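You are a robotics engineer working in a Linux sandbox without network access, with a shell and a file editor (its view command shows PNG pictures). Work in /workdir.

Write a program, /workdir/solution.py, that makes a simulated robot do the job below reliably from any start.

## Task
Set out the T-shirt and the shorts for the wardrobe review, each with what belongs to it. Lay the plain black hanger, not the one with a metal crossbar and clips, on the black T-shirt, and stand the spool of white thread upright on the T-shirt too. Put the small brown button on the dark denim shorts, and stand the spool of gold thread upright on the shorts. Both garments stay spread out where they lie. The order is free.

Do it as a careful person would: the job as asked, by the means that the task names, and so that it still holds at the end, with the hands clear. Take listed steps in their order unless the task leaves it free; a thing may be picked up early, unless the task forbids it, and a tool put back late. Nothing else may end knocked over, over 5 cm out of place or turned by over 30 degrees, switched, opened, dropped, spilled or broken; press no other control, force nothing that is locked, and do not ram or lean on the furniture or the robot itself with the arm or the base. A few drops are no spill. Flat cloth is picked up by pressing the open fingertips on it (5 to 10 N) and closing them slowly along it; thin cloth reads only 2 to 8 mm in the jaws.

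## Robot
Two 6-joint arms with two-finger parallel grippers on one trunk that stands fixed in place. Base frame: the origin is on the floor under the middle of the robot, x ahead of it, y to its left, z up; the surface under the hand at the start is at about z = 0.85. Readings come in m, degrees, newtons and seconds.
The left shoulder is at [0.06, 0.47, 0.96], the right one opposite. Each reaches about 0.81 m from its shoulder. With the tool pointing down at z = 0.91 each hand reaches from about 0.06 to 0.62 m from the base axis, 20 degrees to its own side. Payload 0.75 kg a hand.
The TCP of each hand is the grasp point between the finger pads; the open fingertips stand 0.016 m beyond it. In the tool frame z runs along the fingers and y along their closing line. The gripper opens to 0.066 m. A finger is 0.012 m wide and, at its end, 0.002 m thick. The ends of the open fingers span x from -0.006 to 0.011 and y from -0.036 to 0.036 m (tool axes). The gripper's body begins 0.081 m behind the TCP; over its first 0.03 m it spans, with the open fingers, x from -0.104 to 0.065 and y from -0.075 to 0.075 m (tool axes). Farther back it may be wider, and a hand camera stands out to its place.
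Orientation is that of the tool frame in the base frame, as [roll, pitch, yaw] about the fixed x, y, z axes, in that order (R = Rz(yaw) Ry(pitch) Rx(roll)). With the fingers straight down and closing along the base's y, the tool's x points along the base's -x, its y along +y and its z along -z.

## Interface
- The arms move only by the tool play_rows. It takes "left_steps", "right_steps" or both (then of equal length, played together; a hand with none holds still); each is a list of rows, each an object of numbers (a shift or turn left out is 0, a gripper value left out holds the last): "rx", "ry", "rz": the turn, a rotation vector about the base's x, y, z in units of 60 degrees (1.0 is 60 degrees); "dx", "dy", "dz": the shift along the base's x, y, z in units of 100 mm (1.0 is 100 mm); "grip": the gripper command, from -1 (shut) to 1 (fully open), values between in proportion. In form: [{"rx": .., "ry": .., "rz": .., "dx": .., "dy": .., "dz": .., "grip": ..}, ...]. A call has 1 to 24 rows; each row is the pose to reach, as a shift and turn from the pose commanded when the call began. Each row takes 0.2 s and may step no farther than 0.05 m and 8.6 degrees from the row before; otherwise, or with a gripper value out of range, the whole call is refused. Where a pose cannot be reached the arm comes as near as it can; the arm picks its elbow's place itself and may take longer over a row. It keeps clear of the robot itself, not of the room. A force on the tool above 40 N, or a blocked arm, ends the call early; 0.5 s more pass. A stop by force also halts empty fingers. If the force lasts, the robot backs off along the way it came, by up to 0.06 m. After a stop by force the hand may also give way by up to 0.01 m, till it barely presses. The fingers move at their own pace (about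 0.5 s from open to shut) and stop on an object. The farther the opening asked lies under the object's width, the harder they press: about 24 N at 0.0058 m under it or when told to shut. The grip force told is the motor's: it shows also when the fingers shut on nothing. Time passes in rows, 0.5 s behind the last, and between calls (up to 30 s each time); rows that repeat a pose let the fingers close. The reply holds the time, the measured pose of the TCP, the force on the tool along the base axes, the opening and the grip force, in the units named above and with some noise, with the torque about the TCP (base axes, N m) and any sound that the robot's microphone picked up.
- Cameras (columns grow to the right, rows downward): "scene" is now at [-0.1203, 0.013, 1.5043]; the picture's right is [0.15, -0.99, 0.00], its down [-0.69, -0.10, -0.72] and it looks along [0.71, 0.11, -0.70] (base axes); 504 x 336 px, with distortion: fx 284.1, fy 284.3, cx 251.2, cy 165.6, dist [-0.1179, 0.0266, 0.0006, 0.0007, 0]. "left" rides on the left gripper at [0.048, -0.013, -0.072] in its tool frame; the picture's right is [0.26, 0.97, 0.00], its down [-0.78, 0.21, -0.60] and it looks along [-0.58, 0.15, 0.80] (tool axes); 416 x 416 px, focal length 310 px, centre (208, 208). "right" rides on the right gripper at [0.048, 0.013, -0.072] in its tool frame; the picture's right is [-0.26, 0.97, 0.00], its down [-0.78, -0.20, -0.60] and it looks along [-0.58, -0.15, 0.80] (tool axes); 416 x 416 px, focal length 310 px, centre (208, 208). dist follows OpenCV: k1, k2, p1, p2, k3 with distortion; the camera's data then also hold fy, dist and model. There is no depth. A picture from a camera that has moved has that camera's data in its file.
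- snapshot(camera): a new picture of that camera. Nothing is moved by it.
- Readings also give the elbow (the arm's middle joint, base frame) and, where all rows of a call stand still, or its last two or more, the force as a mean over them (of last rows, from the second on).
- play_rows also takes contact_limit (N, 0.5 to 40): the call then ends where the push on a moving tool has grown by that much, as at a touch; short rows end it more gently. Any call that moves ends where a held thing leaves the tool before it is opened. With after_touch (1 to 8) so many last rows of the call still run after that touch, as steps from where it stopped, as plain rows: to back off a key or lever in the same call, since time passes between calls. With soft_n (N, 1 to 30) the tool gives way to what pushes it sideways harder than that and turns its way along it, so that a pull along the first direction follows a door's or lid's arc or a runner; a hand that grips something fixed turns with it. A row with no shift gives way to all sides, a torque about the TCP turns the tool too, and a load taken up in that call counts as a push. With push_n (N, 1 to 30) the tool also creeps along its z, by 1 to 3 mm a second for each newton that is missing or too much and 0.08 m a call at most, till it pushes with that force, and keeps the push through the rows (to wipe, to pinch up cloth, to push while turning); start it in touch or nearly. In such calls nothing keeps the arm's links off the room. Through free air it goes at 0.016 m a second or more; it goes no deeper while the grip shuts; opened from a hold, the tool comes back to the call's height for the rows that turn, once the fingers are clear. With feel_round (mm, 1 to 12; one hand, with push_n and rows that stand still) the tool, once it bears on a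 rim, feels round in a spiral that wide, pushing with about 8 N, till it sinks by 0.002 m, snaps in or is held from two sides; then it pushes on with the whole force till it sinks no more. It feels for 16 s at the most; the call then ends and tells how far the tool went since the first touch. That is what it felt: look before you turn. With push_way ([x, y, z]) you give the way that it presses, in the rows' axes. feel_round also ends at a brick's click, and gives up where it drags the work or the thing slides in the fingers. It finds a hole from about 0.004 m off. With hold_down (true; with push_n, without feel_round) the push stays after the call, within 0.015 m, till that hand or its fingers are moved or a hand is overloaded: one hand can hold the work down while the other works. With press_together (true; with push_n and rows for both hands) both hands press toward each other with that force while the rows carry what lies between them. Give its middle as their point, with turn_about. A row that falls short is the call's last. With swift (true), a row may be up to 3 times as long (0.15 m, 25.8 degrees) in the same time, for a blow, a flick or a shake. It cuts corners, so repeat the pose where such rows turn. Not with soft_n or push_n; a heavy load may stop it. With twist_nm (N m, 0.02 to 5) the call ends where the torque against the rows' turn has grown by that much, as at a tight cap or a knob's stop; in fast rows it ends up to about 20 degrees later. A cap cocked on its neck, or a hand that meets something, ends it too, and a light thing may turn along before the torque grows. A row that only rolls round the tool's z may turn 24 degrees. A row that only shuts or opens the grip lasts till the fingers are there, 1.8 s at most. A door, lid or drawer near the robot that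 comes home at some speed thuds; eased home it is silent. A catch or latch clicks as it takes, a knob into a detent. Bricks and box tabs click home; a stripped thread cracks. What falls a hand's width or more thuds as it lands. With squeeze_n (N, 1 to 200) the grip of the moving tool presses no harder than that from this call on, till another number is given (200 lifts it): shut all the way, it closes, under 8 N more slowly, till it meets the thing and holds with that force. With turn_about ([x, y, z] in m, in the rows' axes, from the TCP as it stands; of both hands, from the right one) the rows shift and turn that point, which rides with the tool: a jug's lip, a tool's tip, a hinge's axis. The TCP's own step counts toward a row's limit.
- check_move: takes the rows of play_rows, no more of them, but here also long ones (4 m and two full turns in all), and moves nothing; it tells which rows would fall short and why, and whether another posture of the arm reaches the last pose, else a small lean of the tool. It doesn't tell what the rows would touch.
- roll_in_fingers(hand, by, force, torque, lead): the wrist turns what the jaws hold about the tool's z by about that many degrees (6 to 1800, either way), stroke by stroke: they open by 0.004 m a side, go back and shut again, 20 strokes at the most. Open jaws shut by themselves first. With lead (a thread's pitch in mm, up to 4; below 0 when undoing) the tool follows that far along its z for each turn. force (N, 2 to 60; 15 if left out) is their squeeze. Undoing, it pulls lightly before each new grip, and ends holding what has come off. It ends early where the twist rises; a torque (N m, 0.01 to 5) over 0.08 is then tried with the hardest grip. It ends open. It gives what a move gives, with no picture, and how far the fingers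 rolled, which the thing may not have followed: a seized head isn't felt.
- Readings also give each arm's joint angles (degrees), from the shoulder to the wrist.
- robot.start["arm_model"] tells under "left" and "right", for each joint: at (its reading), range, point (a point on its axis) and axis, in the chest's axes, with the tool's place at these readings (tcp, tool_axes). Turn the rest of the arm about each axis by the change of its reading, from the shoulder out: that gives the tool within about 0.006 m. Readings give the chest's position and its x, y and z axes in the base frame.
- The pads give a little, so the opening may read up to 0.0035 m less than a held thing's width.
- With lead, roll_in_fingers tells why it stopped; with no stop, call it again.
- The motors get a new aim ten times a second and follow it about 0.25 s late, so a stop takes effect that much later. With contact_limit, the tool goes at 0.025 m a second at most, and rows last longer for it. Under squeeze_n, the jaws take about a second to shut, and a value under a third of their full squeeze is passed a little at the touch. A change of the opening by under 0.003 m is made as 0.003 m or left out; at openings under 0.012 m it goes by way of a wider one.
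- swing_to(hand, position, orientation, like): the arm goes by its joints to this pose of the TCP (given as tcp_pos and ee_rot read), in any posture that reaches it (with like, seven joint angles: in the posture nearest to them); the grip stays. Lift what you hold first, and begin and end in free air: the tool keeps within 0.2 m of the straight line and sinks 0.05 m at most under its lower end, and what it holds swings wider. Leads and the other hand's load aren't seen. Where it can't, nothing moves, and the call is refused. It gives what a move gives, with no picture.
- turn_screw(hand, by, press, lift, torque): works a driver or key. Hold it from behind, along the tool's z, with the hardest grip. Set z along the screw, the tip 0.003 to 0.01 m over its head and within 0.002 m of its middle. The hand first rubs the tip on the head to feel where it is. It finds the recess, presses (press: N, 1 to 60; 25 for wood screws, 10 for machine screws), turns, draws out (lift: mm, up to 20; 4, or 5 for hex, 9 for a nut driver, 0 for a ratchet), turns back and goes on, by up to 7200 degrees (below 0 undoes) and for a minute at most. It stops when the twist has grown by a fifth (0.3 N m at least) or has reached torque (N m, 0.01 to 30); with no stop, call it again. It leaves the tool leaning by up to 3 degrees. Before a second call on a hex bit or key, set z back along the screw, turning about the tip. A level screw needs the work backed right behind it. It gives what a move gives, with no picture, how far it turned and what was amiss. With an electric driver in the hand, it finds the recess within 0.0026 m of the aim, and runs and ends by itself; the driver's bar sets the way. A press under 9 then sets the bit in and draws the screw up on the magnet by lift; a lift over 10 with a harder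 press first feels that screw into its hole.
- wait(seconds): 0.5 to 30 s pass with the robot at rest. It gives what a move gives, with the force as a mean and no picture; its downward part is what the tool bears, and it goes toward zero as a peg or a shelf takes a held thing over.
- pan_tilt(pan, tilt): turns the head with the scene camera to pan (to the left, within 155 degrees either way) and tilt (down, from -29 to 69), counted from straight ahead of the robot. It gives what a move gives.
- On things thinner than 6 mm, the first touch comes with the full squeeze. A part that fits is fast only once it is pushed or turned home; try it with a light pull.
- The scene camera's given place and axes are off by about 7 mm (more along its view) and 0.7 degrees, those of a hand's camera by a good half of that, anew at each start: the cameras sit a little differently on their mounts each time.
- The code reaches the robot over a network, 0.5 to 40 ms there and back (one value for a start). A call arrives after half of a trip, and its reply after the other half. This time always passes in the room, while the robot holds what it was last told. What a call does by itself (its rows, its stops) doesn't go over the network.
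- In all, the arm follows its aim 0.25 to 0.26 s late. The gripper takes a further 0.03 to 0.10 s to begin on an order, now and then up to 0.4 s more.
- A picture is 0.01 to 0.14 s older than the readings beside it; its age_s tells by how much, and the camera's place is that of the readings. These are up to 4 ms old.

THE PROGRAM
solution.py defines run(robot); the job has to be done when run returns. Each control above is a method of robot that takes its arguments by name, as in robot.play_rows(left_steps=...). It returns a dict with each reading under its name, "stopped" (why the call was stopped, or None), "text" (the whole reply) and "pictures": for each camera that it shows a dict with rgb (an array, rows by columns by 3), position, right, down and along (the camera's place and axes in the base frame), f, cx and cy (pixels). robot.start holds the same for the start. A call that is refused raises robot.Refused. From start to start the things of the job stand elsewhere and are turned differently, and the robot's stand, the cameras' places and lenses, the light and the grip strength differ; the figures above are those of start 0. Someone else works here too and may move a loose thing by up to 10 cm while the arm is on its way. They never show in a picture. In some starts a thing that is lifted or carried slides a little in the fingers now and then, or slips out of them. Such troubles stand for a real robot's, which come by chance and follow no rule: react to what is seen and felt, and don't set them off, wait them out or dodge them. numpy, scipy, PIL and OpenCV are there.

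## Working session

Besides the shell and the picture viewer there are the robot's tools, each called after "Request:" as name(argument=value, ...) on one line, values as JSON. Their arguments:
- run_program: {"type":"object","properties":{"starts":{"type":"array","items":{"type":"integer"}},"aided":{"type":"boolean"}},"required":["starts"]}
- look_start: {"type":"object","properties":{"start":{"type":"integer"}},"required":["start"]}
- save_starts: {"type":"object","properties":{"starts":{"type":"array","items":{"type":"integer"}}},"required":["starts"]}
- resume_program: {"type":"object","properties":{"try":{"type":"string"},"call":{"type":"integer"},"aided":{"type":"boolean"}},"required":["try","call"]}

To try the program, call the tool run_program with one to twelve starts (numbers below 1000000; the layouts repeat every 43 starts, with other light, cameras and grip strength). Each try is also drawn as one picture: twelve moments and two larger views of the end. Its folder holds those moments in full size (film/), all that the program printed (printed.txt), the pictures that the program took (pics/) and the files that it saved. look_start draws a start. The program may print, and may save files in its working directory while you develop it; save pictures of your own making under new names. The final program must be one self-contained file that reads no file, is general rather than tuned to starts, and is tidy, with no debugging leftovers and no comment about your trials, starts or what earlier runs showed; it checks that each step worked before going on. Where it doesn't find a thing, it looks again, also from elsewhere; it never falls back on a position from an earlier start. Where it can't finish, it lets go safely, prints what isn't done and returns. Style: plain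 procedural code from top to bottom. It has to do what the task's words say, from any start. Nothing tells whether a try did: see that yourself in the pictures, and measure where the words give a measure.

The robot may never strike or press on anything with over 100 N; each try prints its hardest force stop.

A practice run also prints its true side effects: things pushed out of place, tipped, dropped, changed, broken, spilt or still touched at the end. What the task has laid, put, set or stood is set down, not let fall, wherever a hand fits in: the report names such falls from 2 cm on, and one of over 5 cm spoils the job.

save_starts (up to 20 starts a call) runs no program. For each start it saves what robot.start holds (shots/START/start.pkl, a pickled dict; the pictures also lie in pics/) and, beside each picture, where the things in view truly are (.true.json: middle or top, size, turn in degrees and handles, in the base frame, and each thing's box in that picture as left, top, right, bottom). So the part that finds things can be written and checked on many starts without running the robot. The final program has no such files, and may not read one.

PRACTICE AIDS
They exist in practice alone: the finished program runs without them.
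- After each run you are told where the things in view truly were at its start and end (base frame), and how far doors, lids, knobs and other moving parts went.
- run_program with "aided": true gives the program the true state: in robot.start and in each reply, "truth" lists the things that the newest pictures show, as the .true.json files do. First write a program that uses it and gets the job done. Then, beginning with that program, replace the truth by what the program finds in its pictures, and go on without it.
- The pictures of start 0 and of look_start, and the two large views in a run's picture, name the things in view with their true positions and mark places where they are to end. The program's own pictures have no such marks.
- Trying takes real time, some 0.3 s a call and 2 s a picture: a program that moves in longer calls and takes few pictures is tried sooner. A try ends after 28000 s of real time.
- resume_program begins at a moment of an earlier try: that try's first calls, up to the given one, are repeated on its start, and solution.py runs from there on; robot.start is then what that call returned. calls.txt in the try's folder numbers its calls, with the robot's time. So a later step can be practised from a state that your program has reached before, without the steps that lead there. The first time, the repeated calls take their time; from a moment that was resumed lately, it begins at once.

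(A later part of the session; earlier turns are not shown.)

```bash
cd /workdir && ls && wc -l core.py && sed -n 1,420p core.py
```

```text
an1.py
an2.py
an3.py
build.sh
core.py
devtail.py
ed.py
exp1.py
marks.py
mont.py
offline.py
pics
pics.py
runs
shots
showlog.py
solution.py
start0
t1.py
t10.py
t11.py
t12.py
t13.py
t14.py
t2.py
t3.py
t4.py
t5.py
t6.py
t7.py
t8.py
t9.py
tmp
tr.sh
1014 core.py
"""Set out the T-shirt with its hanger and white thread, and the shorts with their button and gold thread.

The head camera maps the table. Each thing is then measured again with the hand camera, gripped, carried low,
lowered until it is felt to bear on its garment, let go and looked at.
"""
from itertools import product
from types import SimpleNamespace

import cv2
import numpy as np
from scipy.ndimage import binary_fill_holes, distance_transform_edt, map_coordinates
from scipy.optimize import minimize
from scipy.spatial.transform import Rotation

TABLE = 0.85
CLOTH = 0.005
HAIR = 0.003
UP = np.array([0.0, 0.0, 1.0])

SHOULDER = {"left": np.array([0.06, 0.47, 0.96]), "right": np.array([0.06, -0.47, 0.96])}
OUTWARD = {"left": 1, "right": -1}
EASY_REACH, FULL_REACH = 0.575, 0.598
HAND_LENGTH = 0.2
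PARK_HEADING = {"left": 45, "right": 70}
OTHER = {"left": "right", "right": "left"}
TIP = 0.016
OPEN = 0.066
CAMERA_PLACE = {hand: np.array([0.0484, -0.0128 * side, -0.0723]) for hand, side in OUTWARD.items()}

CELL = 0.004
MAP_X, MAP_Y = np.arange(0.19, 0.96, CELL), np.arange(-1.0, 0.8, CELL)
MAP = np.stack(np.meshgrid(MAP_X, MAP_Y, indexing="ij"), -1)

GARMENT = {"hanger": "T-shirt", "white spool": "T-shirt", "gold spool": "shorts", "button": "shorts"}
NEAR_HAND = {"T-shirt": "right", "shorts": "left"}
RADIUS = {"white spool": 0.013, "gold spool": 0.013, "button": 0.0105}
HEIGHT = {"white spool": 0.042, "gold spool": 0.042, "button": 0.004}
OPENINGS = {"hanger": (0.012, 0.02), "white spool": (0.0205, 0.03), "gold spool": (0.0205, 0.03),
            "lying spool": (0.018, 0.05), "button": (0.0155, 0.025)}
CARRY = {"hanger": 0.038, "white spool": 0.028, "gold spool": 0.028, "button": 0.028}
# Stacked cylinders, far end first: from and to along the axis, radius, and the colours that each may show.
PARTS = {
    "white spool": [(-0.021, -0.018, 0.013, "white"), (-0.018, 0.018, 0.0115, "white"),
                    (0.018, 0.021, 0.013, "white"), (0.021, 0.021, 0.0033, "any")],
    "gold spool": [(-0.021, -0.018, 0.013, "white gold"), (-0.018, 0.018, 0.0115, "gold"),
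                   (0.018, 0.021, 0.013, "white"), (0.021, 0.021, 0.0033, "any")],
    "button": [(-0.002, 0.002, 0.0105, "brown")],
}
# The hanger's centre lines, from the flat block at its neck: x toward the hook, y along the bottom bar.
HANGER_HALF = [(-0.108, 0), (-0.108, 0.201), (-0.085, 0.2095), (-0.066, 0.192), (-0.028, 0.065), (-0.004, 0.03), (0, 0)]
HOOK_LINE = [(0.012, 0), (0.047, 0), (0.072, -0.018), (0.092, -0.02), (0.107, 0), (0.097, 0.02), (0.08, 0.024)]
BAR_RADIUS = 0.004


class Setback(Exception):
    """A step did not work out; the table has to be looked at afresh."""


# ---------------------------------------------------------------- geometry

def unit(vector):
    return vector / np.linalg.norm(vector, axis=-1, keepdims=True)


def wrap(angle):
    return (angle + 180) % 360 - 180


def ramp(value, low, high):
    return np.clip((value - low) / (high - low), 0, 1)


def direction(heading):
    angle = np.radians(heading)
    return np.stack([np.cos(angle), np.sin(angle), np.zeros_like(angle)], -1)


def bearing(vector):
    return np.degrees(np.arctan2(vector[..., 1], vector[..., 0]))


def at_height(place, height):
    return np.insert(np.asarray(place, float)[..., :2], 2, TABLE + height, axis=-1)


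def along_line(corners, spacing=0.006):
    corners = np.array(corners, float)
    return np.vstack([np.linspace(a, b, 1 + int(np.linalg.norm(b - a) / spacing), endpoint=False)
                      for a, b in zip(corners, corners[1:])] + [corners[-1:]])


def placed(points, place, heading):
    """Flat points given in a thing's own axes, in the table's axes; for one pose or for many."""
    ahead, left = direction(heading)[..., None, :2], direction(heading + 90)[..., None, :2]
    return np.asarray(place)[..., None, :2] + points[:, :1] * ahead + points[:, 1:2] * left


def gap(points, others):
    """For each flat point, the distance to the nearest of the others."""
    if not len(others):
        return np.full(points.shape[:-1], np.inf)
    return np.linalg.norm(points[..., None, :2] - others[:, :2], axis=-1).min(-1)


def read_map(values, points):
    return map_coordinates(values, [(points[..., 0] - MAP_X[0]) / CELL, (points[..., 1] - MAP_Y[0]) / CELL], order=1)


def in_work_area(points):
    return ((points[..., 0] > MAP_X[0]) & (points[..., 0] < MAP_X[-1])
            & (points[..., 1] > MAP_Y[0]) & (points[..., 1] < MAP_Y[-1]))


HANGER_FRAME = np.vstack([along_line(HANGER_HALF), along_line(HANGER_HALF) * [1, -1], along_line(HOOK_LINE[:2])])
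HANGER_SHAPE = np.vstack([HANGER_FRAME, along_line(HOOK_LINE[1:])])


def tool_axes(heading, tilt):
    """The fingers close level and across the heading; they point down, swung toward the heading by the tilt."""
    return Rotation.from_euler("yz", [180 - tilt, heading], degrees=True).as_matrix()


def radial(hand, place):
    return bearing(place[..., :2] - SHOULDER[hand][:2])


def distance_from(hand, place):
    return np.linalg.norm(place[..., :2] - SHOULDER[hand][:2], axis=-1)


def reaches(hand, place, heading, tilt, limit=EASY_REACH):
    fingers = np.sin(np.radians(tilt)) * direction(heading) - np.cos(np.radians(tilt)) * UP
    stretch = np.linalg.norm(place - HAND_LENGTH * fingers - SHOULDER[hand], axis=-1)
    return (stretch > 0.18) & (stretch < limit)


def within_reach(hand, place, heading, tilt):
    """The place, drawn toward the shoulder as far as the arm needs it."""
    while distance_from(hand, place) > 0.3 and not reaches(hand, place, heading, tilt):
        place = place - 0.005 * direction(radial(hand, place))
    return place


# ---------------------------------------------------------------- moving

def tool_pose(job, hand):
    axes = Rotation.from_euler("xyz", job.now[hand + "_ee_rot"], degrees=True).as_matrix()
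    return np.array(job.now[hand + "_tcp_pos"]), axes


def tool_state(job, hand):
    """The measured place, heading and tilt of a hand."""
    place, axes = tool_pose(job, hand)
    heading = bearing(axes[:, 1]) - 90
    return place, heading, np.degrees(np.arctan2(axes[:, 2] @ direction(heading), -axes[2, 2]))


def make_row(shift=(0, 0, 0), turn=(0, 0, 0)):
    values = np.r_[np.multiply(shift, 10), np.divide(turn, 60)]
    return dict(zip(("dx", "dy", "dz", "rx", "ry", "rz"), map(float, values)))


def play(job, hand, rows):
    """Play rows. The joints' friction alone can trip the force limit, so only a second such stop in a row counts."""
    again = job.now.get("stopped")
    job.now = job.robot.play_rows(**{hand + "_steps": rows})
    job.parked.discard(hand)
    if job.now["stopped"] and (again or "force" not in job.now["stopped"]):
        raise Setback(job.now["stopped"])
    return not job.now["stopped"]


def move(job, hand, goal, heading, tilt, within=0.005, pace=0.03, rows=22):
    """Go straight to a pose, and correct by the readings for the lag of the soft joints."""
    swing = wrap(heading - radial(hand, goal))
    corrections = 0
    for _ in range(40):
        start, heading0, tilt0 = tool_state(job, hand)
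        axes0 = tool_pose(job, hand)[1]
        swing0 = wrap(heading0 - radial(hand, start))
        distance = np.linalg.norm(goal - start)
        angle = abs(swing - swing0) + abs(tilt - tilt0) + abs(wrap(radial(hand, goal) - radial(hand, start)))
        if (distance < within and angle < 2.5) or corrections == 4:
            break
        count = int(np.ceil(max(distance / pace, angle / (180 * pace))))
        while True:
            shares = np.arange(1, count + 1) / count
            places = start + shares[:, None] * (goal - start)
            turns = Rotation.from_matrix([
                tool_axes(radial(hand, place) + swing0 + share * (swing - swing0), tilt0 + share * (tilt - tilt0))
                @ axes0.T for place, share in zip(places, shares)])
            if count == 1 or np.degrees((turns[1:] * turns[:-1].inv()).magnitude().max()) < 7:
                break
            count += 2
        steps = [make_row(place - start, turn) for place, turn in zip(places, turns.as_rotvec(degrees=True))][:rows]
        play(job, hand, steps + steps[-1:])
        corrections += count <= rows
    if distance > 0.025:
        raise Setback(f"the {hand} hand does not get to its place")


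def shift(job, hand, by, **options):
    place, heading, tilt = tool_state(job, hand)
    move(job, hand, place + by, heading, tilt, **options)


def set_opening(job, hand, width, rows=3):
    """Move the fingers evenly to an opening, and give the opening that they come to."""
    widths = np.linspace(job.now[hand + "_width"], width, rows + 1)[1:]
    grips = np.clip(2 * widths / OPEN - 1, -1, 1)
    while not play(job, hand, [{"grip": float(grip)} for grip in (*grips, grips[-1], grips[-1])]):
        pass
    return job.now[hand + "_width"]


def touch_down(job, hand, goal):
    """Sink in small steps over the goal until the hand no longer follows, which is where it bears."""
    heights = [tool_pose(job, hand)[0][2]]
    while heights[-1] > goal[2] - 0.02:
        place = tool_pose(job, hand)[0]
        idle = np.sum(np.array(heights) < heights[-1] + 0.0012) - 1
        if idle > 12 or len(heights) > 60:
            raise Setback("something is in the way under the hand")
        if idle >= 3 and heights[-1] < min(heights[0] - 0.002, goal[2] + 0.016):
            return
        drift = np.clip(0.4 * (goal - place)[:2], -0.001, 0.001) * (idle == 0)
        play(job, hand, [make_row([*drift, -0.002])] * 2)
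        heights.append(tool_pose(job, hand)[0][2])
    raise Setback("no surface is felt under the hand")


def ease_down(job, hand, height):
    """Sink to a height in ever smaller steps, so as not to overshoot it."""
    spare = tool_pose(job, hand)[0][2] - height + 0.03
    while (left := tool_pose(job, hand)[0][2] - height) > 0.001 and spare > 0:
        step = np.clip(0.4 * left, 0.0015, 0.012)
        play(job, hand, [make_row([0, 0, -step * share]) for share in (0.5, 1)])
        spare -= step
    if left > 0.008:
        raise Setback("something is in the way under the hand")


def withdraw(job, hand):
    """Draw a low hand back along its fingers and up, clear of everything on the table, and open it wide."""
    place, heading, tilt = tool_state(job, hand)
    if place[2] < TABLE + 0.075:
        move(job, hand, place + 0.06 * unit(UP - tool_pose(job, hand)[1][:, 2]), heading, tilt, within=0.015, pace=0.015)
    if job.now[hand + "_width"] < OPEN - 0.003:
        set_opening(job, hand, OPEN, rows=1)


def travel(job, hand, goal, heading, tilt, within=0.008):
    """Go to a pose over the table, rising first if the way there is long."""
    withdraw(job, hand)
    place, heading0, tilt0 = tool_state(job, hand)
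    if place[2] < TABLE + 0.11 and np.linalg.norm((goal - place)[:2]) > 0.12:
        move(job, hand, within_reach(hand, at_height(place, 0.15), heading0, tilt0), heading0, tilt0, within=0.025)
    move(job, hand, within_reach(hand, goal, heading, tilt), heading, tilt, within=within)


def park(job, hand, aside=0):
    """Swing an arm outward, out of the other arm's way and of the head camera's view of the table."""
    if aside or hand not in job.parked:
        heading = OUTWARD[hand] * (PARK_HEADING[hand] + aside)
        travel(job, hand, at_height(SHOULDER[hand] + 0.3 * direction(heading), 0.24), heading, 0, within=0.03)
        job.parked.add(hand)


# ---------------------------------------------------------------- pictures

def project(view, points):
    local = (points - view.position) @ view.axes.T
    depth = np.maximum(local[..., 2], 1e-3)
    x, y = np.clip(local[..., 0] / depth, -9, 9), np.clip(local[..., 1] / depth, -9, 9)
    k1, k2, p1, p2, k3 = view.dist
    r2 = np.minimum(x * x + y * y, 2.5)
    gain = 1 + r2 * (k1 + r2 * (k2 + r2 * k3))
    bent = [x * gain + 2 * p1 * x * y + p2 * (r2 + 2 * x * x), y * gain + p1 * (r2 + 2 * y * y) + 2 * p2 * x * y]
    return np.stack(bent, -1) * view.focal + view.centre


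def to_level(view, pixels, height):
    """Where the rays through these pixels meet a level above the table."""
    flat = ((np.reshape(pixels, (-1, 1, 2)) - view.centre) / view.focal).astype(np.float32)
    flat = cv2.undistortPoints(flat, np.eye(3), view.dist).reshape(np.shape(pixels))
    rays = flat @ view.axes[:2] + view.axes[2]
    return view.position + rays * (TABLE + height - view.position[2]) / np.minimum(rays[..., 2:], -1e-3)


def from_above(view, image, zoom=1):
    """A picture's values laid out on the map of the table; NaN where it does not show the table."""
    pixels = cv2.resize(project(view, at_height(MAP, CLOTH)).astype(np.float32), None, fx=zoom, fy=zoom)
    image = np.where(view.hidden, np.nan, image).astype(np.float32)
    return cv2.remap(image, pixels, None, cv2.INTER_LINEAR, borderValue=np.nan)


def finger_outline(side, width, length):
    """The edge of one finger as its camera sees it, in tool axes: flank, both corners of the tip, other flank."""
    near, far = np.array([0.0053, side * width / 2, TIP]), np.array([-0.0053, side * width / 2, TIP])
    return np.array([near + length * np.array([0.17, side * 0.54, -1]), near,
                     far, far + length * np.array([-0.45, side * 0.15, -1])])


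def calibrate(job, hand, view, place, axes):
    """Find where the camera truly sits on the hand from the edges of the open fingers against a light ground."""
    mount = job.mount[hand]
    mount.lit = np.maximum(mount.lit, ramp(view.light, -0.9, -0.35).astype(np.float32))
    points, normals = [], []
    for side in (-1, 1):
        corners = finger_outline(side, job.now[hand + "_width"], 0.02) @ axes.T + place
        for a, b in zip(corners, corners[1:]):
            du, dv = unit(project(view, b) - project(view, a))
            points.append(np.linspace(a, b, 12)[1:-1])
            normals.append(np.tile([-side * dv, side * du], (10, 1)))
    points, normals = np.array(points), np.array(normals)

    def contrast(offset, image, span):
        pixels = project(view, points - (offset @ axes.T)[..., None, None, :])
        outside, inside = (map_coordinates(image, np.moveaxis(pixels + step * normals, -1, 0)[::-1], order=1)
                           for step in (span, -span))
        return (outside - inside).mean(-1)

    ticks = np.arange(-0.012, 0.0121, 0.002)
    offsets = np.stack(np.meshgrid(ticks, ticks, 1.8 * ticks), -1).reshape(-1, 3) @ view.axes @ axes
    scores = contrast(offsets, cv2.GaussianBlur(mount.lit, (0, 0), 3), 5).mean(-1) - 150 * (offsets ** 2).sum(-1)
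    offset = offsets[scores.argmax()]
    for blur in (2.5, 1.2):
        image = cv2.GaussianBlur(mount.lit, (0, 0), blur)
        offset = minimize(lambda o: -contrast(o, image, blur).mean(), offset, method="Nelder-Mead",
                          options={"initial_simplex": offset + 0.001 * np.eye(4, 3), "xatol": 3e-5}).x
    edges = contrast(offset, mount.lit, 3)
    if edges.mean() > max(mount.quality, 0.5) and min(edges[:3].max(), edges[3:].max()) > 0.6:
        mount.offset, mount.quality = offset, edges.mean()


def look(job, camera):
    """Take a picture, and sort its pixels by their colour as compared with the table's wood."""
    picture = job.robot.snapshot(camera=camera)["pictures"][camera]
    view = SimpleNamespace(
        camera=camera, position=np.array(picture["position"], float),
        axes=np.array([picture["right"], picture["down"], picture["along"]], float),
        focal=np.array([picture["f"], picture.get("fy", picture["f"])]),
        centre=np.array([picture["cx"], picture["cy"]]), dist=np.array(picture.get("dist", np.zeros(5)), float))
    rgb = cv2.GaussianBlur(picture["rgb"].astype(np.float32), (0, 0), 0.7)
    r, g, b = np.moveaxis(np.log(rgb + 4), 2, 0)
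    tones = np.dstack([r - g, g - b, (r + g + b) / 3])
    view.pixels = np.dstack(np.meshgrid(np.arange(r.shape[1]), np.arange(r.shape[0]))).astype(float)
    ground = to_level(view, view.pixels, 0)
    uncovered = camera != "scene" and read_map(job.cloth, ground) < -0.02
    brightest = np.percentile(tones[..., 2], 99)
    bare = (in_work_area(ground) if camera == "scene" else uncovered) & (tones[..., 2] > brightest - 0.6)
    if bare.mean() > 0.12 or camera not in job.wood:
        wood = job.wood[camera] = np.median(tones[bare if bare.any() else tones[..., 2] > brightest - 0.6], axis=0)
    else:
        wood = np.r_[job.wood[camera][:2], brightest - 0.1]
    red, yellow, view.light = np.moveaxis(tones - wood, 2, 0)
    view.warm = warm = red + yellow
    view.colour = {
        "white": ramp(-warm, 0.05, 0.12) * ramp(view.light + 1.5 * warm + 0.45 * uncovered, -1.0, -0.8),
        "gold": ramp(warm, 0.06, 0.18) * ramp(yellow - red, -0.06, 0.02),
        "brown": (ramp(warm - 0.2 * np.maximum(view.light, -1.1), 0.15, 0.33) * ramp(yellow - red, 0.2, 0.1)
                  * ramp(-view.light, 0.2, 0.5)),
        "any": np.ones_like(warm)}
    hidden = np.zeros(warm.shape, np.uint8)
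    if camera == "scene":
        for hand in SHOULDER:
            place, axes = tool_pose(job, hand)
            arm = along_line([SHOULDER[hand], job.now[hand + "_elbow"], place - HAND_LENGTH * axes[:, 2], place], 0.02)
            for point, (u, v) in zip(arm, project(view, arm)):
                depth = (point - view.position) @ view.axes[2]
                if depth > 0.1:
                    cv2.circle(hidden, (int(u), int(v)), int(0.05 * view.focal[0] / depth), 1, -1)
    else:
        place, axes = tool_pose(job, camera)
        view.position = place + axes @ CAMERA_PLACE[camera]
        width = job.now[camera + "_width"]
        if width > OPEN - 0.003 and job.mount[camera].quality < 0.93:
            calibrate(job, camera, view, place, axes)
        view.position = view.position + axes @ job.mount[camera].offset
        for side in (-1, 1):
            corners = finger_outline(side, width, 0.07)
            corners = np.vstack([corners, corners[[3, 0]] + [0, side * 0.1, 0]])
            cv2.fillPoly(hidden, [project(view, corners @ axes.T + place).round().astype(np.int32)], 1)
        hidden = cv2.dilate(hidden, np.ones((5, 5), np.uint8))
        wall = cv2.morphologyEx((view.colour["white"] > 0.5).astype(np.uint8), cv2.MORPH_OPEN, np.ones((5, 171)))
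        hidden |= cv2.dilate(wall, np.ones((15, 41), np.uint8))
    view.hidden = (hidden > 0) | ~in_work_area(ground)
    return view


# ---------------------------------------------------------------- finding things

def colour_of(view, names):
    return np.minimum(sum(view.colour[name] for name in names.split()), 1) * ~view.hidden


def own_colour(view, name):
    return colour_of(view, " ".join({word for part in PARTS[name] for word in part[3].split()} - {"any"}))


def fit_shape(view, name, centre, axis, rest=None, sway=8):
    """Fit a spool or button to the picture by its overlap with pixels of the right colours.

    The fit may move the axis by about `sway` degrees; `rest` is the height at which the middle is expected.
    """
    ray = centre - view.position
    distance = np.linalg.norm(ray)
    size = 2 * RADIUS[name] * view.focal[0] / (ray @ view.axes[2])
    zoom, side = 44 / size, 140 if name != "button" else 90
    corner = project(view, centre) - side / 2 / zoom
    warp = np.c_[zoom * np.eye(2), -zoom * corner]

    def cut_out(image):
        return cv2.warpAffine(image.astype(np.float32), warp, (side, side))

    shown, own = cut_out(~view.hidden), cut_out(own_colour(view, name))
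    layers = np.stack([np.zeros_like(own)] + [cut_out(colour_of(view, part[3])) for part in PARTS[name]])
    rows, columns = np.indices(own.shape)
    across = unit(np.cross(ray, view.axes[1]))
    steps = np.array([across * 0.003, unit(np.cross(ray, across)) * 0.003, ray * 0.03])
```

```bash
cd /workdir && sed -n 420,720p core.py
```

```text
    steps = np.array([across * 0.003, unit(np.cross(ray, across)) * 0.003, ray * 0.03])
    lean = unit(np.cross(axis, [0.6, 0.64, 0.48]))
    leans = np.array([lean, np.cross(axis, lean)]) * np.radians(sway)
    slack = 0.001 if view.camera == "scene" else 0.005 + 0.04 * distance
    angles = np.linspace(0, 2 * np.pi, 24, endpoint=False)
    pen = RADIUS[name] / (size * zoom)

    def overlap(middle, pole):
        pole = pole * np.sign(pole @ (view.position - middle))
        spoke = unit(np.cross(pole, across + 0.01 * lean))
        ring = np.cos(angles)[:, None] * spoke + np.sin(angles)[:, None] * np.cross(pole, spoke)
        rims = np.array([[end * pole + (part[2] - pen) * ring for end in part[:2]] for part in PARTS[name]]) + middle
        outlines = ((project(view, rims) - corner) * zoom * 16).reshape(len(rims), -1, 2).astype(np.int32)
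        labels = np.zeros(own.shape, np.uint8)
        for number, outline in enumerate(outlines, 1):
            cv2.fillConvexPoly(labels, cv2.convexHull(outline), number, shift=4)
        inside = labels > 0
        area = max(shown[inside].sum(), 0.5 * inside.sum(), 1)
        around = (cv2.dilate(labels, np.ones((25, 25), np.uint8)) > 0) & ~inside
        return layers[labels, rows, columns].sum() / (area + own[around].sum())

    def unpack(x):
        return centre + np.clip(x[:3], -12, 12) @ steps, unit(axis + x[3:] @ leans)

    def cost(x):
        middle, pole = unpack(x)
        off_level = 0 if rest is None else (middle[2] - TABLE - rest) / slack
        return 0.01 * (off_level ** 2 + x[3:] @ x[3:]) - overlap(middle, pole)

    x = np.zeros(5)
    for step in (1.0, -0.5):
        result = minimize(cost, x, method="Nelder-Mead",
                          options={"initial_simplex": x + step * np.eye(6, 5), "xatol": 0.03, "fatol": 5e-4})
        x = result.x
    middle, pole = unpack(x)
    upright = abs(pole[2]) > 0.85
    return SimpleNamespace(name=name, place=middle, axis=pole, score=-result.fun, upright=upright,
                           level=middle[2] - TABLE - (HEIGHT[name] / 2 if upright else RADIUS[name]))


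def find_small(view, name, near=None, radius=0.13, avoid=(), level=0.0):
    """Find a spool, standing or lying, or the button, on a surface at about this level; None where there is none."""
    half = level + HEIGHT[name] / 2
    ground = to_level(view, view.pixels, half)
    allowed = in_work_area(ground) & (gap(ground, np.array(avoid)) > 0.03)
    if near is not None:
        allowed &= np.linalg.norm((ground - near)[..., :2], axis=-1) < radius
    if not allowed.any():
        return None
    typical = np.median(ground[allowed], axis=0) if near is None else near
    size = 2 * RADIUS[name] * view.focal[0] / max((typical - view.position) @ view.axes[2], 0.08)
    own = (own_colour(view, name) * allowed).astype(np.float32)
    response = cv2.GaussianBlur(own, (0, 0), 0.35 * size) - 1.5 * cv2.GaussianBlur(own, (0, 0), 1.2 * size)
    if name == "gold spool":
        gold = cv2.GaussianBlur(view.colour["gold"].astype(np.float32), (0, 0), 0.6 * size)
        response *= ramp(gold, 0.002, 0.012)
    peaks = allowed & (response > 0.12) & (response == cv2.dilate(response, np.ones((int(size) * 2 + 1,) * 2)))
    pixels = view.pixels[peaks][np.argsort(-response[peaks])[:4]]
    fits = [fit_shape(view, name, to_level(view, pixel, half), UP, half) for pixel in pixels]
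    if near is not None:
        fits.append(fit_shape(view, name, at_height(near, half), UP, half))
    best = max(fits, key=lambda fit: fit.score, default=None)
    if best and name != "button" and best.score < 0.86:
        start = to_level(view, project(view, best.place), level + RADIUS[name])
        lying = max((fit_shape(view, name, start, direction(heading), level + RADIUS[name], 12)
                     for heading in range(0, 180, 45)), key=lambda fit: fit.score)
        best = lying if lying.score > best.score + 0.03 else best
    return best if best and best.score > (0.35 if view.camera == "scene" else 0.55) else None


def thin_lines(view):
    """A map of what stands out from its surroundings and is no wider than a hanger's bar."""
    light = from_above(view, view.light, zoom=4)
    nearest = distance_transform_edt(np.isnan(light), return_distances=False, return_indices=True)
    grey = np.clip(50 * np.nan_to_num(light[tuple(nearest)]) + 190, 0, 255).astype(np.uint8)
    lines = np.sqrt(ramp(cv2.absdiff(grey, cv2.medianBlur(grey, 45)) / 50, 0.08, 0.8))
    return cv2.resize(np.where(np.isnan(light), np.nan, lines), MAP.shape[1::-1], interpolation=cv2.INTER_AREA)


def find_hanger(lines, eye, near=None):
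    """Match the plain hanger's closed frame to a map of the thin lines that are seen from `eye`.

    From close by too little of it shows to tell its heading and level, so these are kept from the earlier sighting.
    """
    shown = np.isfinite(lines)
    lines = cv2.GaussianBlur(np.nan_to_num(lines), (0, 0), 1.0)
    allowed, headings, level = True, np.arange(0, 360, 3), 0
    if near is not None:
        allowed, level = np.linalg.norm(MAP - near.place[:2], axis=-1) < 0.13, near.level
        headings = near.heading + np.arange(-30, 31, 3) if eye[2] > near.place[2] + 0.16 else [near.heading]
    best, span = (-1.0, None), int(0.24 / CELL)
    for heading in headings:
        stencil = np.zeros((2 * span + 1,) * 2, np.float32)
        np.add.at(stencil, tuple((placed(HANGER_FRAME, (0, 0), heading) / CELL + span).round().astype(int).T), 1)
        votes = cv2.filter2D(lines, -1, stencil, borderType=cv2.BORDER_CONSTANT) * allowed
        if votes.max() > best[0]:
            best = votes.max(), np.r_[MAP.reshape(-1, 2)[votes.argmax()], heading, level, 0, 0]

    def on_map(x):
        """The frame at a place and heading, raised and leaned a little for the camera's errors, as mapped."""
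        points = placed(HANGER_FRAME, x[:2], x[2])
        height = TABLE + BAR_RADIUS + x[3] + HANGER_FRAME @ x[4:]
        return eye[:2] + (points - eye[:2]) * ((TABLE + CLOTH - eye[2]) / (height - eye[2]))[:, None]

    x = first = best[1]
    seen = read_map(shown.astype(float), on_map(x)) > 0.9
    if seen.sum() < 15:
        return None
    slack = np.array([1, 1, 1, 0.0003, 0.04, 0.04] if len(headings) == 1 else
                     [1, 1, 20, 0.003, 0.08, 0.08] if eye[2] < TABLE + 0.5 else [1, 1, 20, 0.0003, 0.008, 0.008])
    for blur in (2.0, 0.3):
        image = cv2.GaussianBlur(lines, (0, 0), blur) * np.hypot(blur, 1.2)
        simplex = x + np.eye(7, 6) * np.minimum(0.4 * slack, [0.004, 0.004, 1.5, 1, 1, 1])
        x = minimize(lambda x: 0.01 * np.sum(((x - first) / slack) ** 2) - read_map(image, on_map(x)[seen]).mean(), x,
                     method="Nelder-Mead", options={"initial_simplex": simplex, "xatol": 0.01, "fatol": 1e-4}).x
    found, bar = seen & (read_map(lines, on_map(x)) > 0.2), HANGER_FRAME[:, 0] == HANGER_FRAME[0, 0]
    if (found & ~bar).sum() < 13 or found.sum() < 0.55 * seen.sum() or (near is None and (found & bar).sum() < 12):
        return None
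    return SimpleNamespace(name="hanger", place=at_height(x, BAR_RADIUS + x[3]), heading=x[2], upright=True,
                           level=x[3], score=found.sum() / seen.sum())


def depth_inside(mask):
    """The distance to a mask's edge: positive within it, negative outside."""
    return CELL * (distance_transform_edt(mask) - distance_transform_edt(~mask))


def find_garments(light, warm):
    """The T-shirt and the shorts are the two large dark sheets; the denim is the bluer one."""
    dark = cv2.morphologyEx((light < -0.7).astype(np.uint8), cv2.MORPH_OPEN, np.ones((7, 7), np.uint8))
    count, labels = cv2.connectedComponents(dark)
    sheets = [binary_fill_holes(labels == number) for number in range(1, count)]
    sheets = sorted((sheet for sheet in sheets if sheet.sum() * CELL ** 2 > 0.08), key=np.sum)[-2:]
    if len(sheets) < 2:
        return {}
    sheets.sort(key=lambda sheet: np.nanmedian(warm[sheet]))
    return {name: SimpleNamespace(inside=depth_inside(sheet), middle=MAP[sheet].mean(0))
            for name, sheet in zip(("shorts", "T-shirt"), sheets)}


def survey(job, variant=0):
    """Map the garments with the head camera and give the things that it finds. Variants look from other poses."""
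    aside, tilt, pans = ((0, 48, (20, -22)), (15, 42, (-11, 10)), (-15, 54, (28, -31)))[variant % 3]
    for hand in SHOULDER:
        park(job, hand, aside)
    views = []
    for pan in pans:
        job.now = job.robot.pan_tilt(pan=pan, tilt=tilt)
        views.append(look(job, "scene"))
    off_centre = [from_above(view, np.linalg.norm(view.pixels - view.centre, axis=-1)) for view in views]
    first = np.nan_to_num(off_centre[0], nan=1e6) < np.nan_to_num(off_centre[1], nan=1e6)
    layers = ([from_above(view, view.light), from_above(view, view.warm), thin_lines(view)] for view in views)
    light, warm, lines = np.where(first, *layers)
    garments = find_garments(light, warm)
    if garments:
        job.garments, job.cloth = garments, np.maximum(*(garment.inside for garment in garments.values()))
    things = {"hanger": find_hanger(lines, views[0].position)}
    for name in ("gold spool", "white spool", "button"):
        avoid = [things["gold spool"].place] if things.get("gold spool") else []
        fits = [find_small(view, name, avoid=avoid) for view in views]
        things[name] = max(filter(None, fits), key=lambda fit: fit.score, default=None)
    trace("survey", {k: v and (v.place.round(3), round(v.score, 2), bool(v.upright)) for k, v in things.items()})
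    return {name: thing for name, thing in things.items() if thing}


# ---------------------------------------------------------------- planning

def outline(thing):
    """Flat points that cover a thing where it lies."""
    if thing.name == "hanger":
        return placed(HANGER_SHAPE, thing.place, thing.heading)
    return thing.place[None, :2]


def obstacles(job, name, tall=False):
    """Flat points that cover the other things, or only those of them that a carried thing would not pass over."""
    others = [thing for thing in job.things.values() if thing.name != name and (not tall or "spool" in thing.name)]
    return np.vstack([np.empty((0, 2))] + [outline(thing) for thing in others])


def hand_outline(tilt):
    """Flat points under the low parts of a hand, x along its heading."""
    behind = np.linspace(0, 0.14 * np.sign(tilt) * ramp(abs(tilt), 15, 45), 5)
    return np.array([(-back, side * (0.03 + 0.25 * abs(back))) for back in behind for side in (-1, 0, 1)])


def lowest_tilt(hand, place, heading, most=62):
    """The least tilt at which a hand reaches a place, with a bent elbow if that can be had; None if it is too far."""
    options = [(tilt, EASY_REACH) for tilt in sorted(range(-20, most - 5, 2), key=abs)]
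    options += [(most - 6, 0.58), (most - 4, 0.585), (most - 2, 0.59), (most, FULL_REACH)]
    return next((tilt for tilt, limit in options if reaches(hand, place, heading, tilt, limit)), None)


def choose_hand(thing):
    """The hand beside the thing's garment, unless the other one has to bring the thing nearer first."""
    hand = NEAR_HAND[GARMENT[thing.name]]
    if thing.name == "hanger":
        return hand if hanger_tilt(hand, thing) is not None else OTHER[hand]
    limit = 0.735 if is_tall(thing) else 0.66
    far, other = distance_from(hand, thing.place), distance_from(OTHER[hand], thing.place)
    return OTHER[hand] if far > limit and other < far - 0.015 else hand


def grip_point(thing, heading, tilt):
    """Where the TCP goes: above the middle of a spool, and with the fingertips at the table for the button."""
    if thing.name == "button":
        return thing.place + (tip_drop(tilt) - HEIGHT["button"] / 2) * UP
    if thing.upright:
        return thing.place + (0.009 + 0.004 * ramp(tilt, 44, 56)) * UP
    return thing.place + (tip_drop(tilt) - 0.008) * UP + 0.006 * direction(heading) * (tilt < -25)


def tip_drop(tilt):
    """How far the lowest corner of the fingertips lies under the TCP."""
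    return TIP * np.cos(np.radians(tilt)) + 0.005 * abs(np.sin(np.radians(tilt)))


def choose_grip(job, hand, thing):
    """The heading and tilt at which the hand reaches a small thing with its fingers clear of cloth and other things."""
    toward = radial(hand, thing.place)
    options = []
    for swing in range(-80, 81, 10):
        heading = toward + swing
        tilt = lowest_tilt(hand, thing.place + 0.012 * UP, heading, 62 if is_tall(thing) else 52)
        if tilt is None:
            continue
        cost = abs(swing) / 100 + abs(tilt) / 10 + 3 * crowding(job, thing, heading, tilt)
        if thing.name == "button":
            tips = np.array([(x, y) for x in (-0.008, 0.008) for y in (-0.026, -0.018, 0.018, 0.026)])
            cost += 6 * share_on_cloth(thing.view, placed(tips, thing.place, heading), thing.place[2])
        elif not thing.upright:
            askew = abs(axis_from(thing, heading))
            cost += min(askew, 100 - askew) / 10
        options.append((cost, heading, tilt))
    if not options:
        raise Setback(f"the {thing.name} is out of reach")
    return min(options)[1:]


def is_tall(thing):
    return "spool" in thing.name and thing.upright


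def crowding(job, thing, heading, tilt):
    """From 0 to 1, how near the other things come to a hand that takes this one."""
    return ramp(-gap(placed(hand_outline(tilt), thing.place, heading), obstacles(job, thing.name)).min(), -0.03, 0)


def axis_from(thing, heading):
    """The angle from a heading to the axis of a lying spool, between -90 and 90 degrees."""
    return wrap(2 * (bearing(thing.axis) - heading)) / 2


def share_on_cloth(view, points, level):
    pixels = project(view, np.c_[points, np.full(len(points), level)])
    return np.mean(map_coordinates(view.light, pixels.T[::-1], order=1) < -0.7)


def choose_spot(job, merit, turns):
    """The pose (x, y, swing) within reach at which the load lies best, with the other things clear of it and the hand.

    The swing is the hand's heading as counted from the line out of its shoulder; it may change by one of the turns.
    """
    load, others = job.load, obstacles(job, job.load.thing.name)
    options = []
    for turn in turns:
        spots = MAP[::3, ::3].reshape(-1, 2)
        headings = radial(load.hand, spots) + load.swing + turn
        near = reaches(load.hand, at_height(spots, 0.053), headings, load.tilt)
        best = np.argsort(-read_map(merit, spots) - 9 * near)[:800]
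        spots, headings = spots[best], headings[best]
        worth = read_map(merit, placed(load.shape, spots, headings)).min(-1)
        room = gap(placed(np.vstack([load.shape, hand_outline(load.tilt)]), spots, headings), others).min(-1)
        score = worth + 2 * np.minimum(room, 0.08) - abs(turn) / 5000
        options.append((score.max(), *spots[score.argmax()], load.swing + turn))
    return np.array(max(options)[1:])


def on_garment(job, name):
    """The merit of each place for a thing: well inside its garment, and better near the middle."""
    garment = job.garments[GARMENT[name]]
    return np.minimum(garment.inside, 0.09) - 0.15 * np.linalg.norm(MAP - garment.middle, axis=-1)


def on_wood(job, near):
    """The merit of each place for setting a thing down meanwhile: on bare wood, off the table's edge, near a place."""
    bare = np.minimum(np.minimum(-job.cloth, MAP[..., 0] - MAP_X[0] - 0.04), 0.07)
    return bare - 0.3 * np.linalg.norm(MAP - near[:2], axis=-1)


def plan_way(job, goal):
    """Poses (x, y, swing) from here to the goal by way of one corner, which keep the load and hand off the spools."""
    load, start = job.load, tool_pose(job, job.load.hand)[0]
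    ends, shape = np.array([[*start[:2], load.swing], goal]), np.vstack([load.shape, hand_outline(load.tilt)])
    others, ticks = obstacles(job, load.thing.name, tall=True), np.arange(-0.18, 0.181, 0.03)
    options = []
    for dx, dy, turn in product(ticks, ticks, (0, -15, 15, -30, 30) if load.thing.name == "hanger" else (0,)):
        corner = ends.mean(0) + [dx, dy, turn]
        poses = np.vstack([np.linspace(ends[0], corner, 10), np.linspace(corner, ends[1], 10)])
        headings = radial(load.hand, poses) + poses[:, 2]
        room = np.minimum(gap(placed(shape, poses, headings), others).min(-1), poses[:, 0] - MAP_X[0])
```

```bash
cd /workdir && sed -n 720,1014p core.py
```

```text
        room = np.minimum(gap(placed(shape, poses, headings), others).min(-1), poses[:, 0] - MAP_X[0])
        length = np.linalg.norm(np.diff(poses, axis=0) * [1, 1, 0.002], axis=-1).sum()
        cost = length + 3 * np.sum(ramp(-room, -0.07, 0) ** 2) + 0.01 * np.hypot(dx, dy)
        cost += 10 * (not reaches(load.hand, at_height(corner, start[2] - TABLE), headings[10], load.tilt, FULL_REACH))
        options.append((cost, *corner))
    corners = np.array([ends[0], min(options)[1:], ends[1]])
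    return np.vstack([np.linspace(a, b, 2 + int(np.linalg.norm((b - a) * [1, 1, 0.003]) / 0.09))[1:]
                      for a, b in zip(corners, corners[1:])])


def along_bar(hand, hanger):
    """The heading along the hanger's bar that leads away from the hand's shoulder."""
    return min((hanger.heading + 90, hanger.heading - 90), key=lambda h: abs(wrap(h - radial(hand, hanger.place))))


def hanger_tilt(hand, hanger):
    return lowest_tilt(hand, hanger.place + 0.04 * UP, along_bar(hand, hanger), 46)


def hanger_grip(hand, hanger):
    """The hand's place, heading and tilt for the flat block beside the hook's stem; a round bar would roll in the grip."""
    heading, tilt = along_bar(hand, hanger), hanger_tilt(hand, hanger)
    if tilt is None:
        raise Setback("the hanger is out of reach")
    beside = 0.0125 + 0.009 * np.sin(np.radians(tilt))
    return hanger.place - beside * direction(heading) + (tip_drop(tilt) - BAR_RADIUS) * UP, heading, tilt


# ---------------------------------------------------------------- looking with the hands

def aim(job, hand, place, heading, tilt, distance):
    """Bring a place into the hand camera's view, at a distance along the fingers."""
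    park(job, OTHER[hand])
    travel(job, hand, place - tool_axes(heading, tilt) @ [-0.19 * distance, 0, distance], heading, tilt)


def measure(job, hand, name, near, radius=0.13):
    """Find a thing near an earlier sighting in a new picture of a hand's camera; the result holds that view."""
    view = look(job, hand)
    if name == "hanger":
        found = find_hanger(thin_lines(view), view.position, near if radius <= 0.13 else None)
    else:
        avoid = [other.place for other in job.things.values() if "spool" in other.name and other.name != name]
        found = find_small(view, name, near.place, radius, avoid, near.level)
    trace("  seen", name, found and (found.place.round(4), round(found.heading, 1) if name == "hanger" else found.axis.round(2), round(found.score, 2)),
          round(job.mount[hand].quality, 2))
    if found:
        found.view = view
    return found


def measure_again(job, hand, thing, tolerance, needed=True):
    """Measure a thing from nearer by; it has to be about where it was."""
    closer = measure(job, hand, thing.name, thing)
    if needed and not closer:
        raise Setback(f"the {thing.name} is not seen where it was")
    closer = job.things[thing.name] = closer or thing
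    if closer.upright != thing.upright or np.linalg.norm(outline(closer) - outline(thing), axis=-1).max() > tolerance:
        raise Setback(f"the {thing.name} is not where it was")
    return closer


def sightings(job, name):
    """Where a thing may be: as last known, as the head camera sees it, as the hand cameras see it from on high."""
    if name in job.things:
        yield job.things[name]
    for variant in (1, 2):
        yield survey(job, variant).get(name)
    for y, x in product(np.arange(0.55, -0.8, -0.26), (0.33, 0.62)):
        hand, near = "left" if y > 0 else "right", SimpleNamespace(place=at_height((x, y), 0), level=0)
        aim(job, hand, near.place, radial(hand, near.place), 15, 0.24)
        yield measure(job, hand, name, near, radius=0.22)


def inspect(job, name):
    """Measure a thing from near by with the camera of the hand that will take it; None if it is found nowhere."""
    for guess in filter(None, sightings(job, name)):
        hand = choose_hand(guess)
        if name == "hanger":
            heading = along_bar(hand, guess)
            aim(job, hand, guess.place - 0.05 * direction(guess.heading) - 0.09 * direction(heading), heading, 5, 0.17)
        else:
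            heading = radial(hand, guess.place)
            tilt = lowest_tilt(hand, guess.place, heading)
            aim(job, hand, guess.place, heading, 40 if tilt is None else min(tilt, 40), 0.13)
        found = measure(job, hand, name, guess)
        if found:
            job.things[name] = found
            return found
    return None


def in_place(job, thing):
    """Whether a thing lies or stands as it should, with all of it on its garment."""
    inside = read_map(job.garments[GARMENT[thing.name]].inside, outline(thing)).min()
    if thing.name == "button" and inside > -0.02 and hasattr(thing, "view") and inside < 0.05:
        ring = np.array([0.026 * direction(heading)[:2] for heading in range(0, 360, 20)])
        return share_on_cloth(thing.view, ring + thing.place[:2], thing.place[2]) == 1
    return thing.upright and inside > (0.015 if thing.name == "hanger" else 0.05)


# ---------------------------------------------------------------- handling

def reach_table(job, hand, goal, opening):
    """Bring the narrowed fingertips down to the table, and give its level as felt. They stay just over cloth."""
    set_opening(job, hand, opening)
    touch_down(job, hand, goal)
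    place, _, tilt = tool_state(job, hand)
    if over_cloth(job, goal):
        shift(job, hand, 0.012 * UP, pace=0.01)
        ease_down(job, hand, place[2] + 0.003)
    return place[2] - tip_drop(tilt) - TABLE


def close_on(job, hand, thing):
    """Shut the fingers, and check by the opening that they hold the thing."""
    opening = set_opening(job, hand, 0, rows=6)
    mark(job, hand, f"closed {thing.name} {opening}")
    least, most = OPENINGS[thing.name if thing.upright else "lying spool"]
    if not least < opening < most:
        set_opening(job, hand, min(opening + 0.016, OPEN), rows=6)
        raise Setback(f"the {thing.name} is not in the fingers")
    place, heading, tilt = tool_state(job, hand)
    job.load = SimpleNamespace(hand=hand, thing=thing, opening=opening, place=place, heading=heading, tilt=tilt,
                               swing=wrap(heading - radial(hand, place)), level=place[2] - CLOTH * over_cloth(job, place),
                               shape=placed(outline(thing)[::3] - place[:2], (0, 0), -heading))


def over_cloth(job, place, margin=0.0):
    return read_map(job.cloth, place[None])[0] > -margin


def carry(job, merit, turns=(0,)):
    """Lift the load just clear of the table, and take it over the best place for it."""
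    load = job.load
    height = load.level + CARRY[load.thing.name] - TABLE
    move(job, load.hand, at_height(load.place, height), load.heading, load.tilt, within=0.006, pace=0.015)
    for pose in plan_way(job, choose_spot(job, merit, turns)):
        move(job, load.hand, at_height(pose, height), radial(load.hand, pose) + pose[2], load.tilt, within=0.012, pace=0.02)
        trace("    leg", tool_pose(job, load.hand)[0], job.now[load.hand + "_width"], job.now[load.hand + "_joint angles"])
        if job.now[load.hand + "_width"] < load.opening - 0.005:
            raise Setback(f"the {load.thing.name} has slipped")
    mark(job, load.hand, "carried")


def holding(job):
    return job.load and job.now[job.load.hand + "_width"] > 0.002


def release(job):
    """Open the fingers a little, and note where that leaves the load."""
    load, held = job.load, holding(job)
    place, heading, _ = tool_state(job, load.hand)
    turn = heading - load.heading
    load.thing.place = np.r_[placed((load.thing.place - load.place)[None, :2], place, turn)[0], load.thing.place[2]]
    if load.thing.name == "hanger":
        load.thing.heading += turn
    job.load = None
    if held:
        mark(job, load.hand, "release")
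        set_opening(job, load.hand, min(load.opening + 0.016, OPEN), rows=6)


def set_down(job):
    """Lower the load and let go: on wood where it is felt to bear, on cloth at the cloth's level, so as not to ruck it."""
    load, place = job.load, tool_pose(job, job.load.hand)[0]
    if over_cloth(job, place, 0.03):
        ease_down(job, load.hand, load.level + CLOTH + HAIR * (1 + abs(load.tilt) / 25))
    else:
        touch_down(job, load.hand, np.r_[place[:2], load.level + 0.004])
    release(job)


def deliver(job, direct, turns=(0,)):
    """Set the load down on its garment, or else on the wood where the hand beside that garment reaches it easily."""
    thing = job.load.thing
    near_hand = NEAR_HAND[GARMENT[thing.name]]
    if direct and job.load.hand == near_hand:
        carry(job, on_garment(job, thing.name), turns)
    else:
        carry(job, on_wood(job, SHOULDER[near_hand] + 0.59 * direction(radial(near_hand, thing.place))))
    set_down(job)


def pick_small(job, hand, thing, heading, tilt):
    """Close in on a spool or the button, measuring it again on the way, and grip it."""
    aim(job, hand, thing.place, heading, tilt, 0.05)
    thing = measure_again(job, hand, thing, 0.03)
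    hover = 0.01 * UP * (thing.name == "button")
    move(job, hand, grip_point(thing, heading, tilt) + hover, heading, tilt, within=0.003, pace=0.015)
    if tilt <= 30:
        thing = measure_again(job, hand, thing, 0.014, needed=False)
        move(job, hand, grip_point(thing, heading, tilt) + hover, heading, tilt, within=0.003, pace=0.015)
    if thing.name == "button":
        reach_table(job, hand, grip_point(thing, heading, tilt), 0.036)
    close_on(job, hand, thing)


def move_small(job, thing):
    """Move a standing spool or the button. A hand that leans far is unsure of its height, so it keeps off the cloth."""
    heading, tilt = choose_grip(job, thing.view.camera, thing)
    pick_small(job, thing.view.camera, thing, heading, tilt)
    deliver(job, direct=tilt <= 30)


def move_hanger(job, hanger):
    """Move the hanger. The fingertips come down well short of the hook's stem, and then slide up to it."""
    hand = hanger.view.camera
    aim(job, hand, *hanger_grip(hand, hanger), 0.05)
    hanger = measure_again(job, hand, hanger, 0.035)
    place, heading, tilt = hanger_grip(hand, hanger)
    short = place - 0.011 * direction(heading)
    move(job, hand, short + 0.014 * UP, heading, tilt, within=0.003, pace=0.015)
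    hanger.level = reach_table(job, hand, short, 0.046)
    hanger = measure_again(job, hand, hanger, 0.015, needed=False)
    place = np.r_[hanger_grip(hand, hanger)[0][:2], tool_pose(job, hand)[0][2]]
    move(job, hand, place, heading, tilt, within=0.002, pace=0.005)
    trace("   miss", (tool_pose(job, hand)[0] - place).round(4), tilt)
    close_on(job, hand, hanger)
    deliver(job, direct=True, turns=range(-60, 61, 10))


def stand_up(job, spool):
    """Grip a lying spool with the hand leaning back, and tip the hand forward by a right angle.

    For that it has to lie on the wood, near the shoulder and pointing at it; if it does not, it is laid so instead.
    """
    hand = spool.view.camera
    swing = axis_from(spool, radial(hand, spool.place))
    heading = radial(hand, spool.place) + swing
    if (abs(swing) < 30 and reaches(hand, spool.place, heading, -35) and not over_cloth(job, spool.place, 0.02)
            and not crowding(job, spool, heading, -35)):
        pick_small(job, hand, spool, heading, -35)
        for tilt in (-35, 55):
            move(job, hand, at_height(spool.place, 0.06), heading, tilt, within=0.01, pace=0.015)
            trace("    tip", tool_pose(job, hand)[0], job.now[hand + "_joint angles"])
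        job.load.tilt, job.load.level = 55, job.load.level + 0.007
        carry(job, on_wood(job, spool.place))
    else:
        heading, tilt = choose_grip(job, hand, spool)
        pick_small(job, hand, spool, heading, tilt)
        if tilt > 30:
            return deliver(job, direct=False)
        by_ends = job.load.opening > 0.036
        merit = on_wood(job, np.array([0.34, 0.16 * OUTWARD[hand]])) - (distance_from(hand, MAP) > 0.43)
        carry(job, merit, turns=[by_ends * np.copysign(80, job.load.swing) - job.load.swing])
    set_down(job)


def recover(job):
    """After a setback, set down what is still held and draw the hands clear."""
    steps = [set_down] if holding(job) else []
    steps += [lambda job: job.load and release(job)] + [lambda job, hand=hand: withdraw(job, hand) for hand in SHOULDER]
    for step in steps:
        try:
            step(job)
        except (Setback, job.robot.Refused) as reason:
            print("While getting clear:", reason)


def set_out(job, name):
    """Look at a thing and take the next step with it until it is seen in place. Tell whether it was so at once."""
    for attempt in range(7):
        try:
            thing = inspect(job, name)
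            if not thing or in_place(job, thing):
                return thing and attempt == 0
            (move_hanger if name == "hanger" else move_small if thing.upright else stand_up)(job, thing)
        except (Setback, job.robot.Refused) as reason:
            print(f"Setback with the {name}: {reason}")
            recover(job)
    return False


def run(robot):
    job = SimpleNamespace(robot=robot, now=robot.start, wood={}, garments={}, things={}, load=None, parked=set(),
                          mount={hand: SimpleNamespace(lit=0, offset=np.zeros(3), quality=0) for hand in SHOULDER})
    undone = list(GARMENT)
    for attempt in range(3):
        try:
            seen = survey(job, 0 if job.garments else attempt)
            if job.garments:
                job.things = {**seen, **job.things}
                undone = [name for name in GARMENT
                          if not (name in seen and in_place(job, seen[name]) and in_place(job, job.things[name]))]
                undone = [name for name in undone if not set_out(job, name)]
            for hand in SHOULDER:
                park(job, hand)
        except (Setback, robot.Refused) as reason:
            print("Setback:", reason)
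            recover(job)
        if not undone:
            print("Done.")
            return
    print("Not done:", ", ".join(undone))
```

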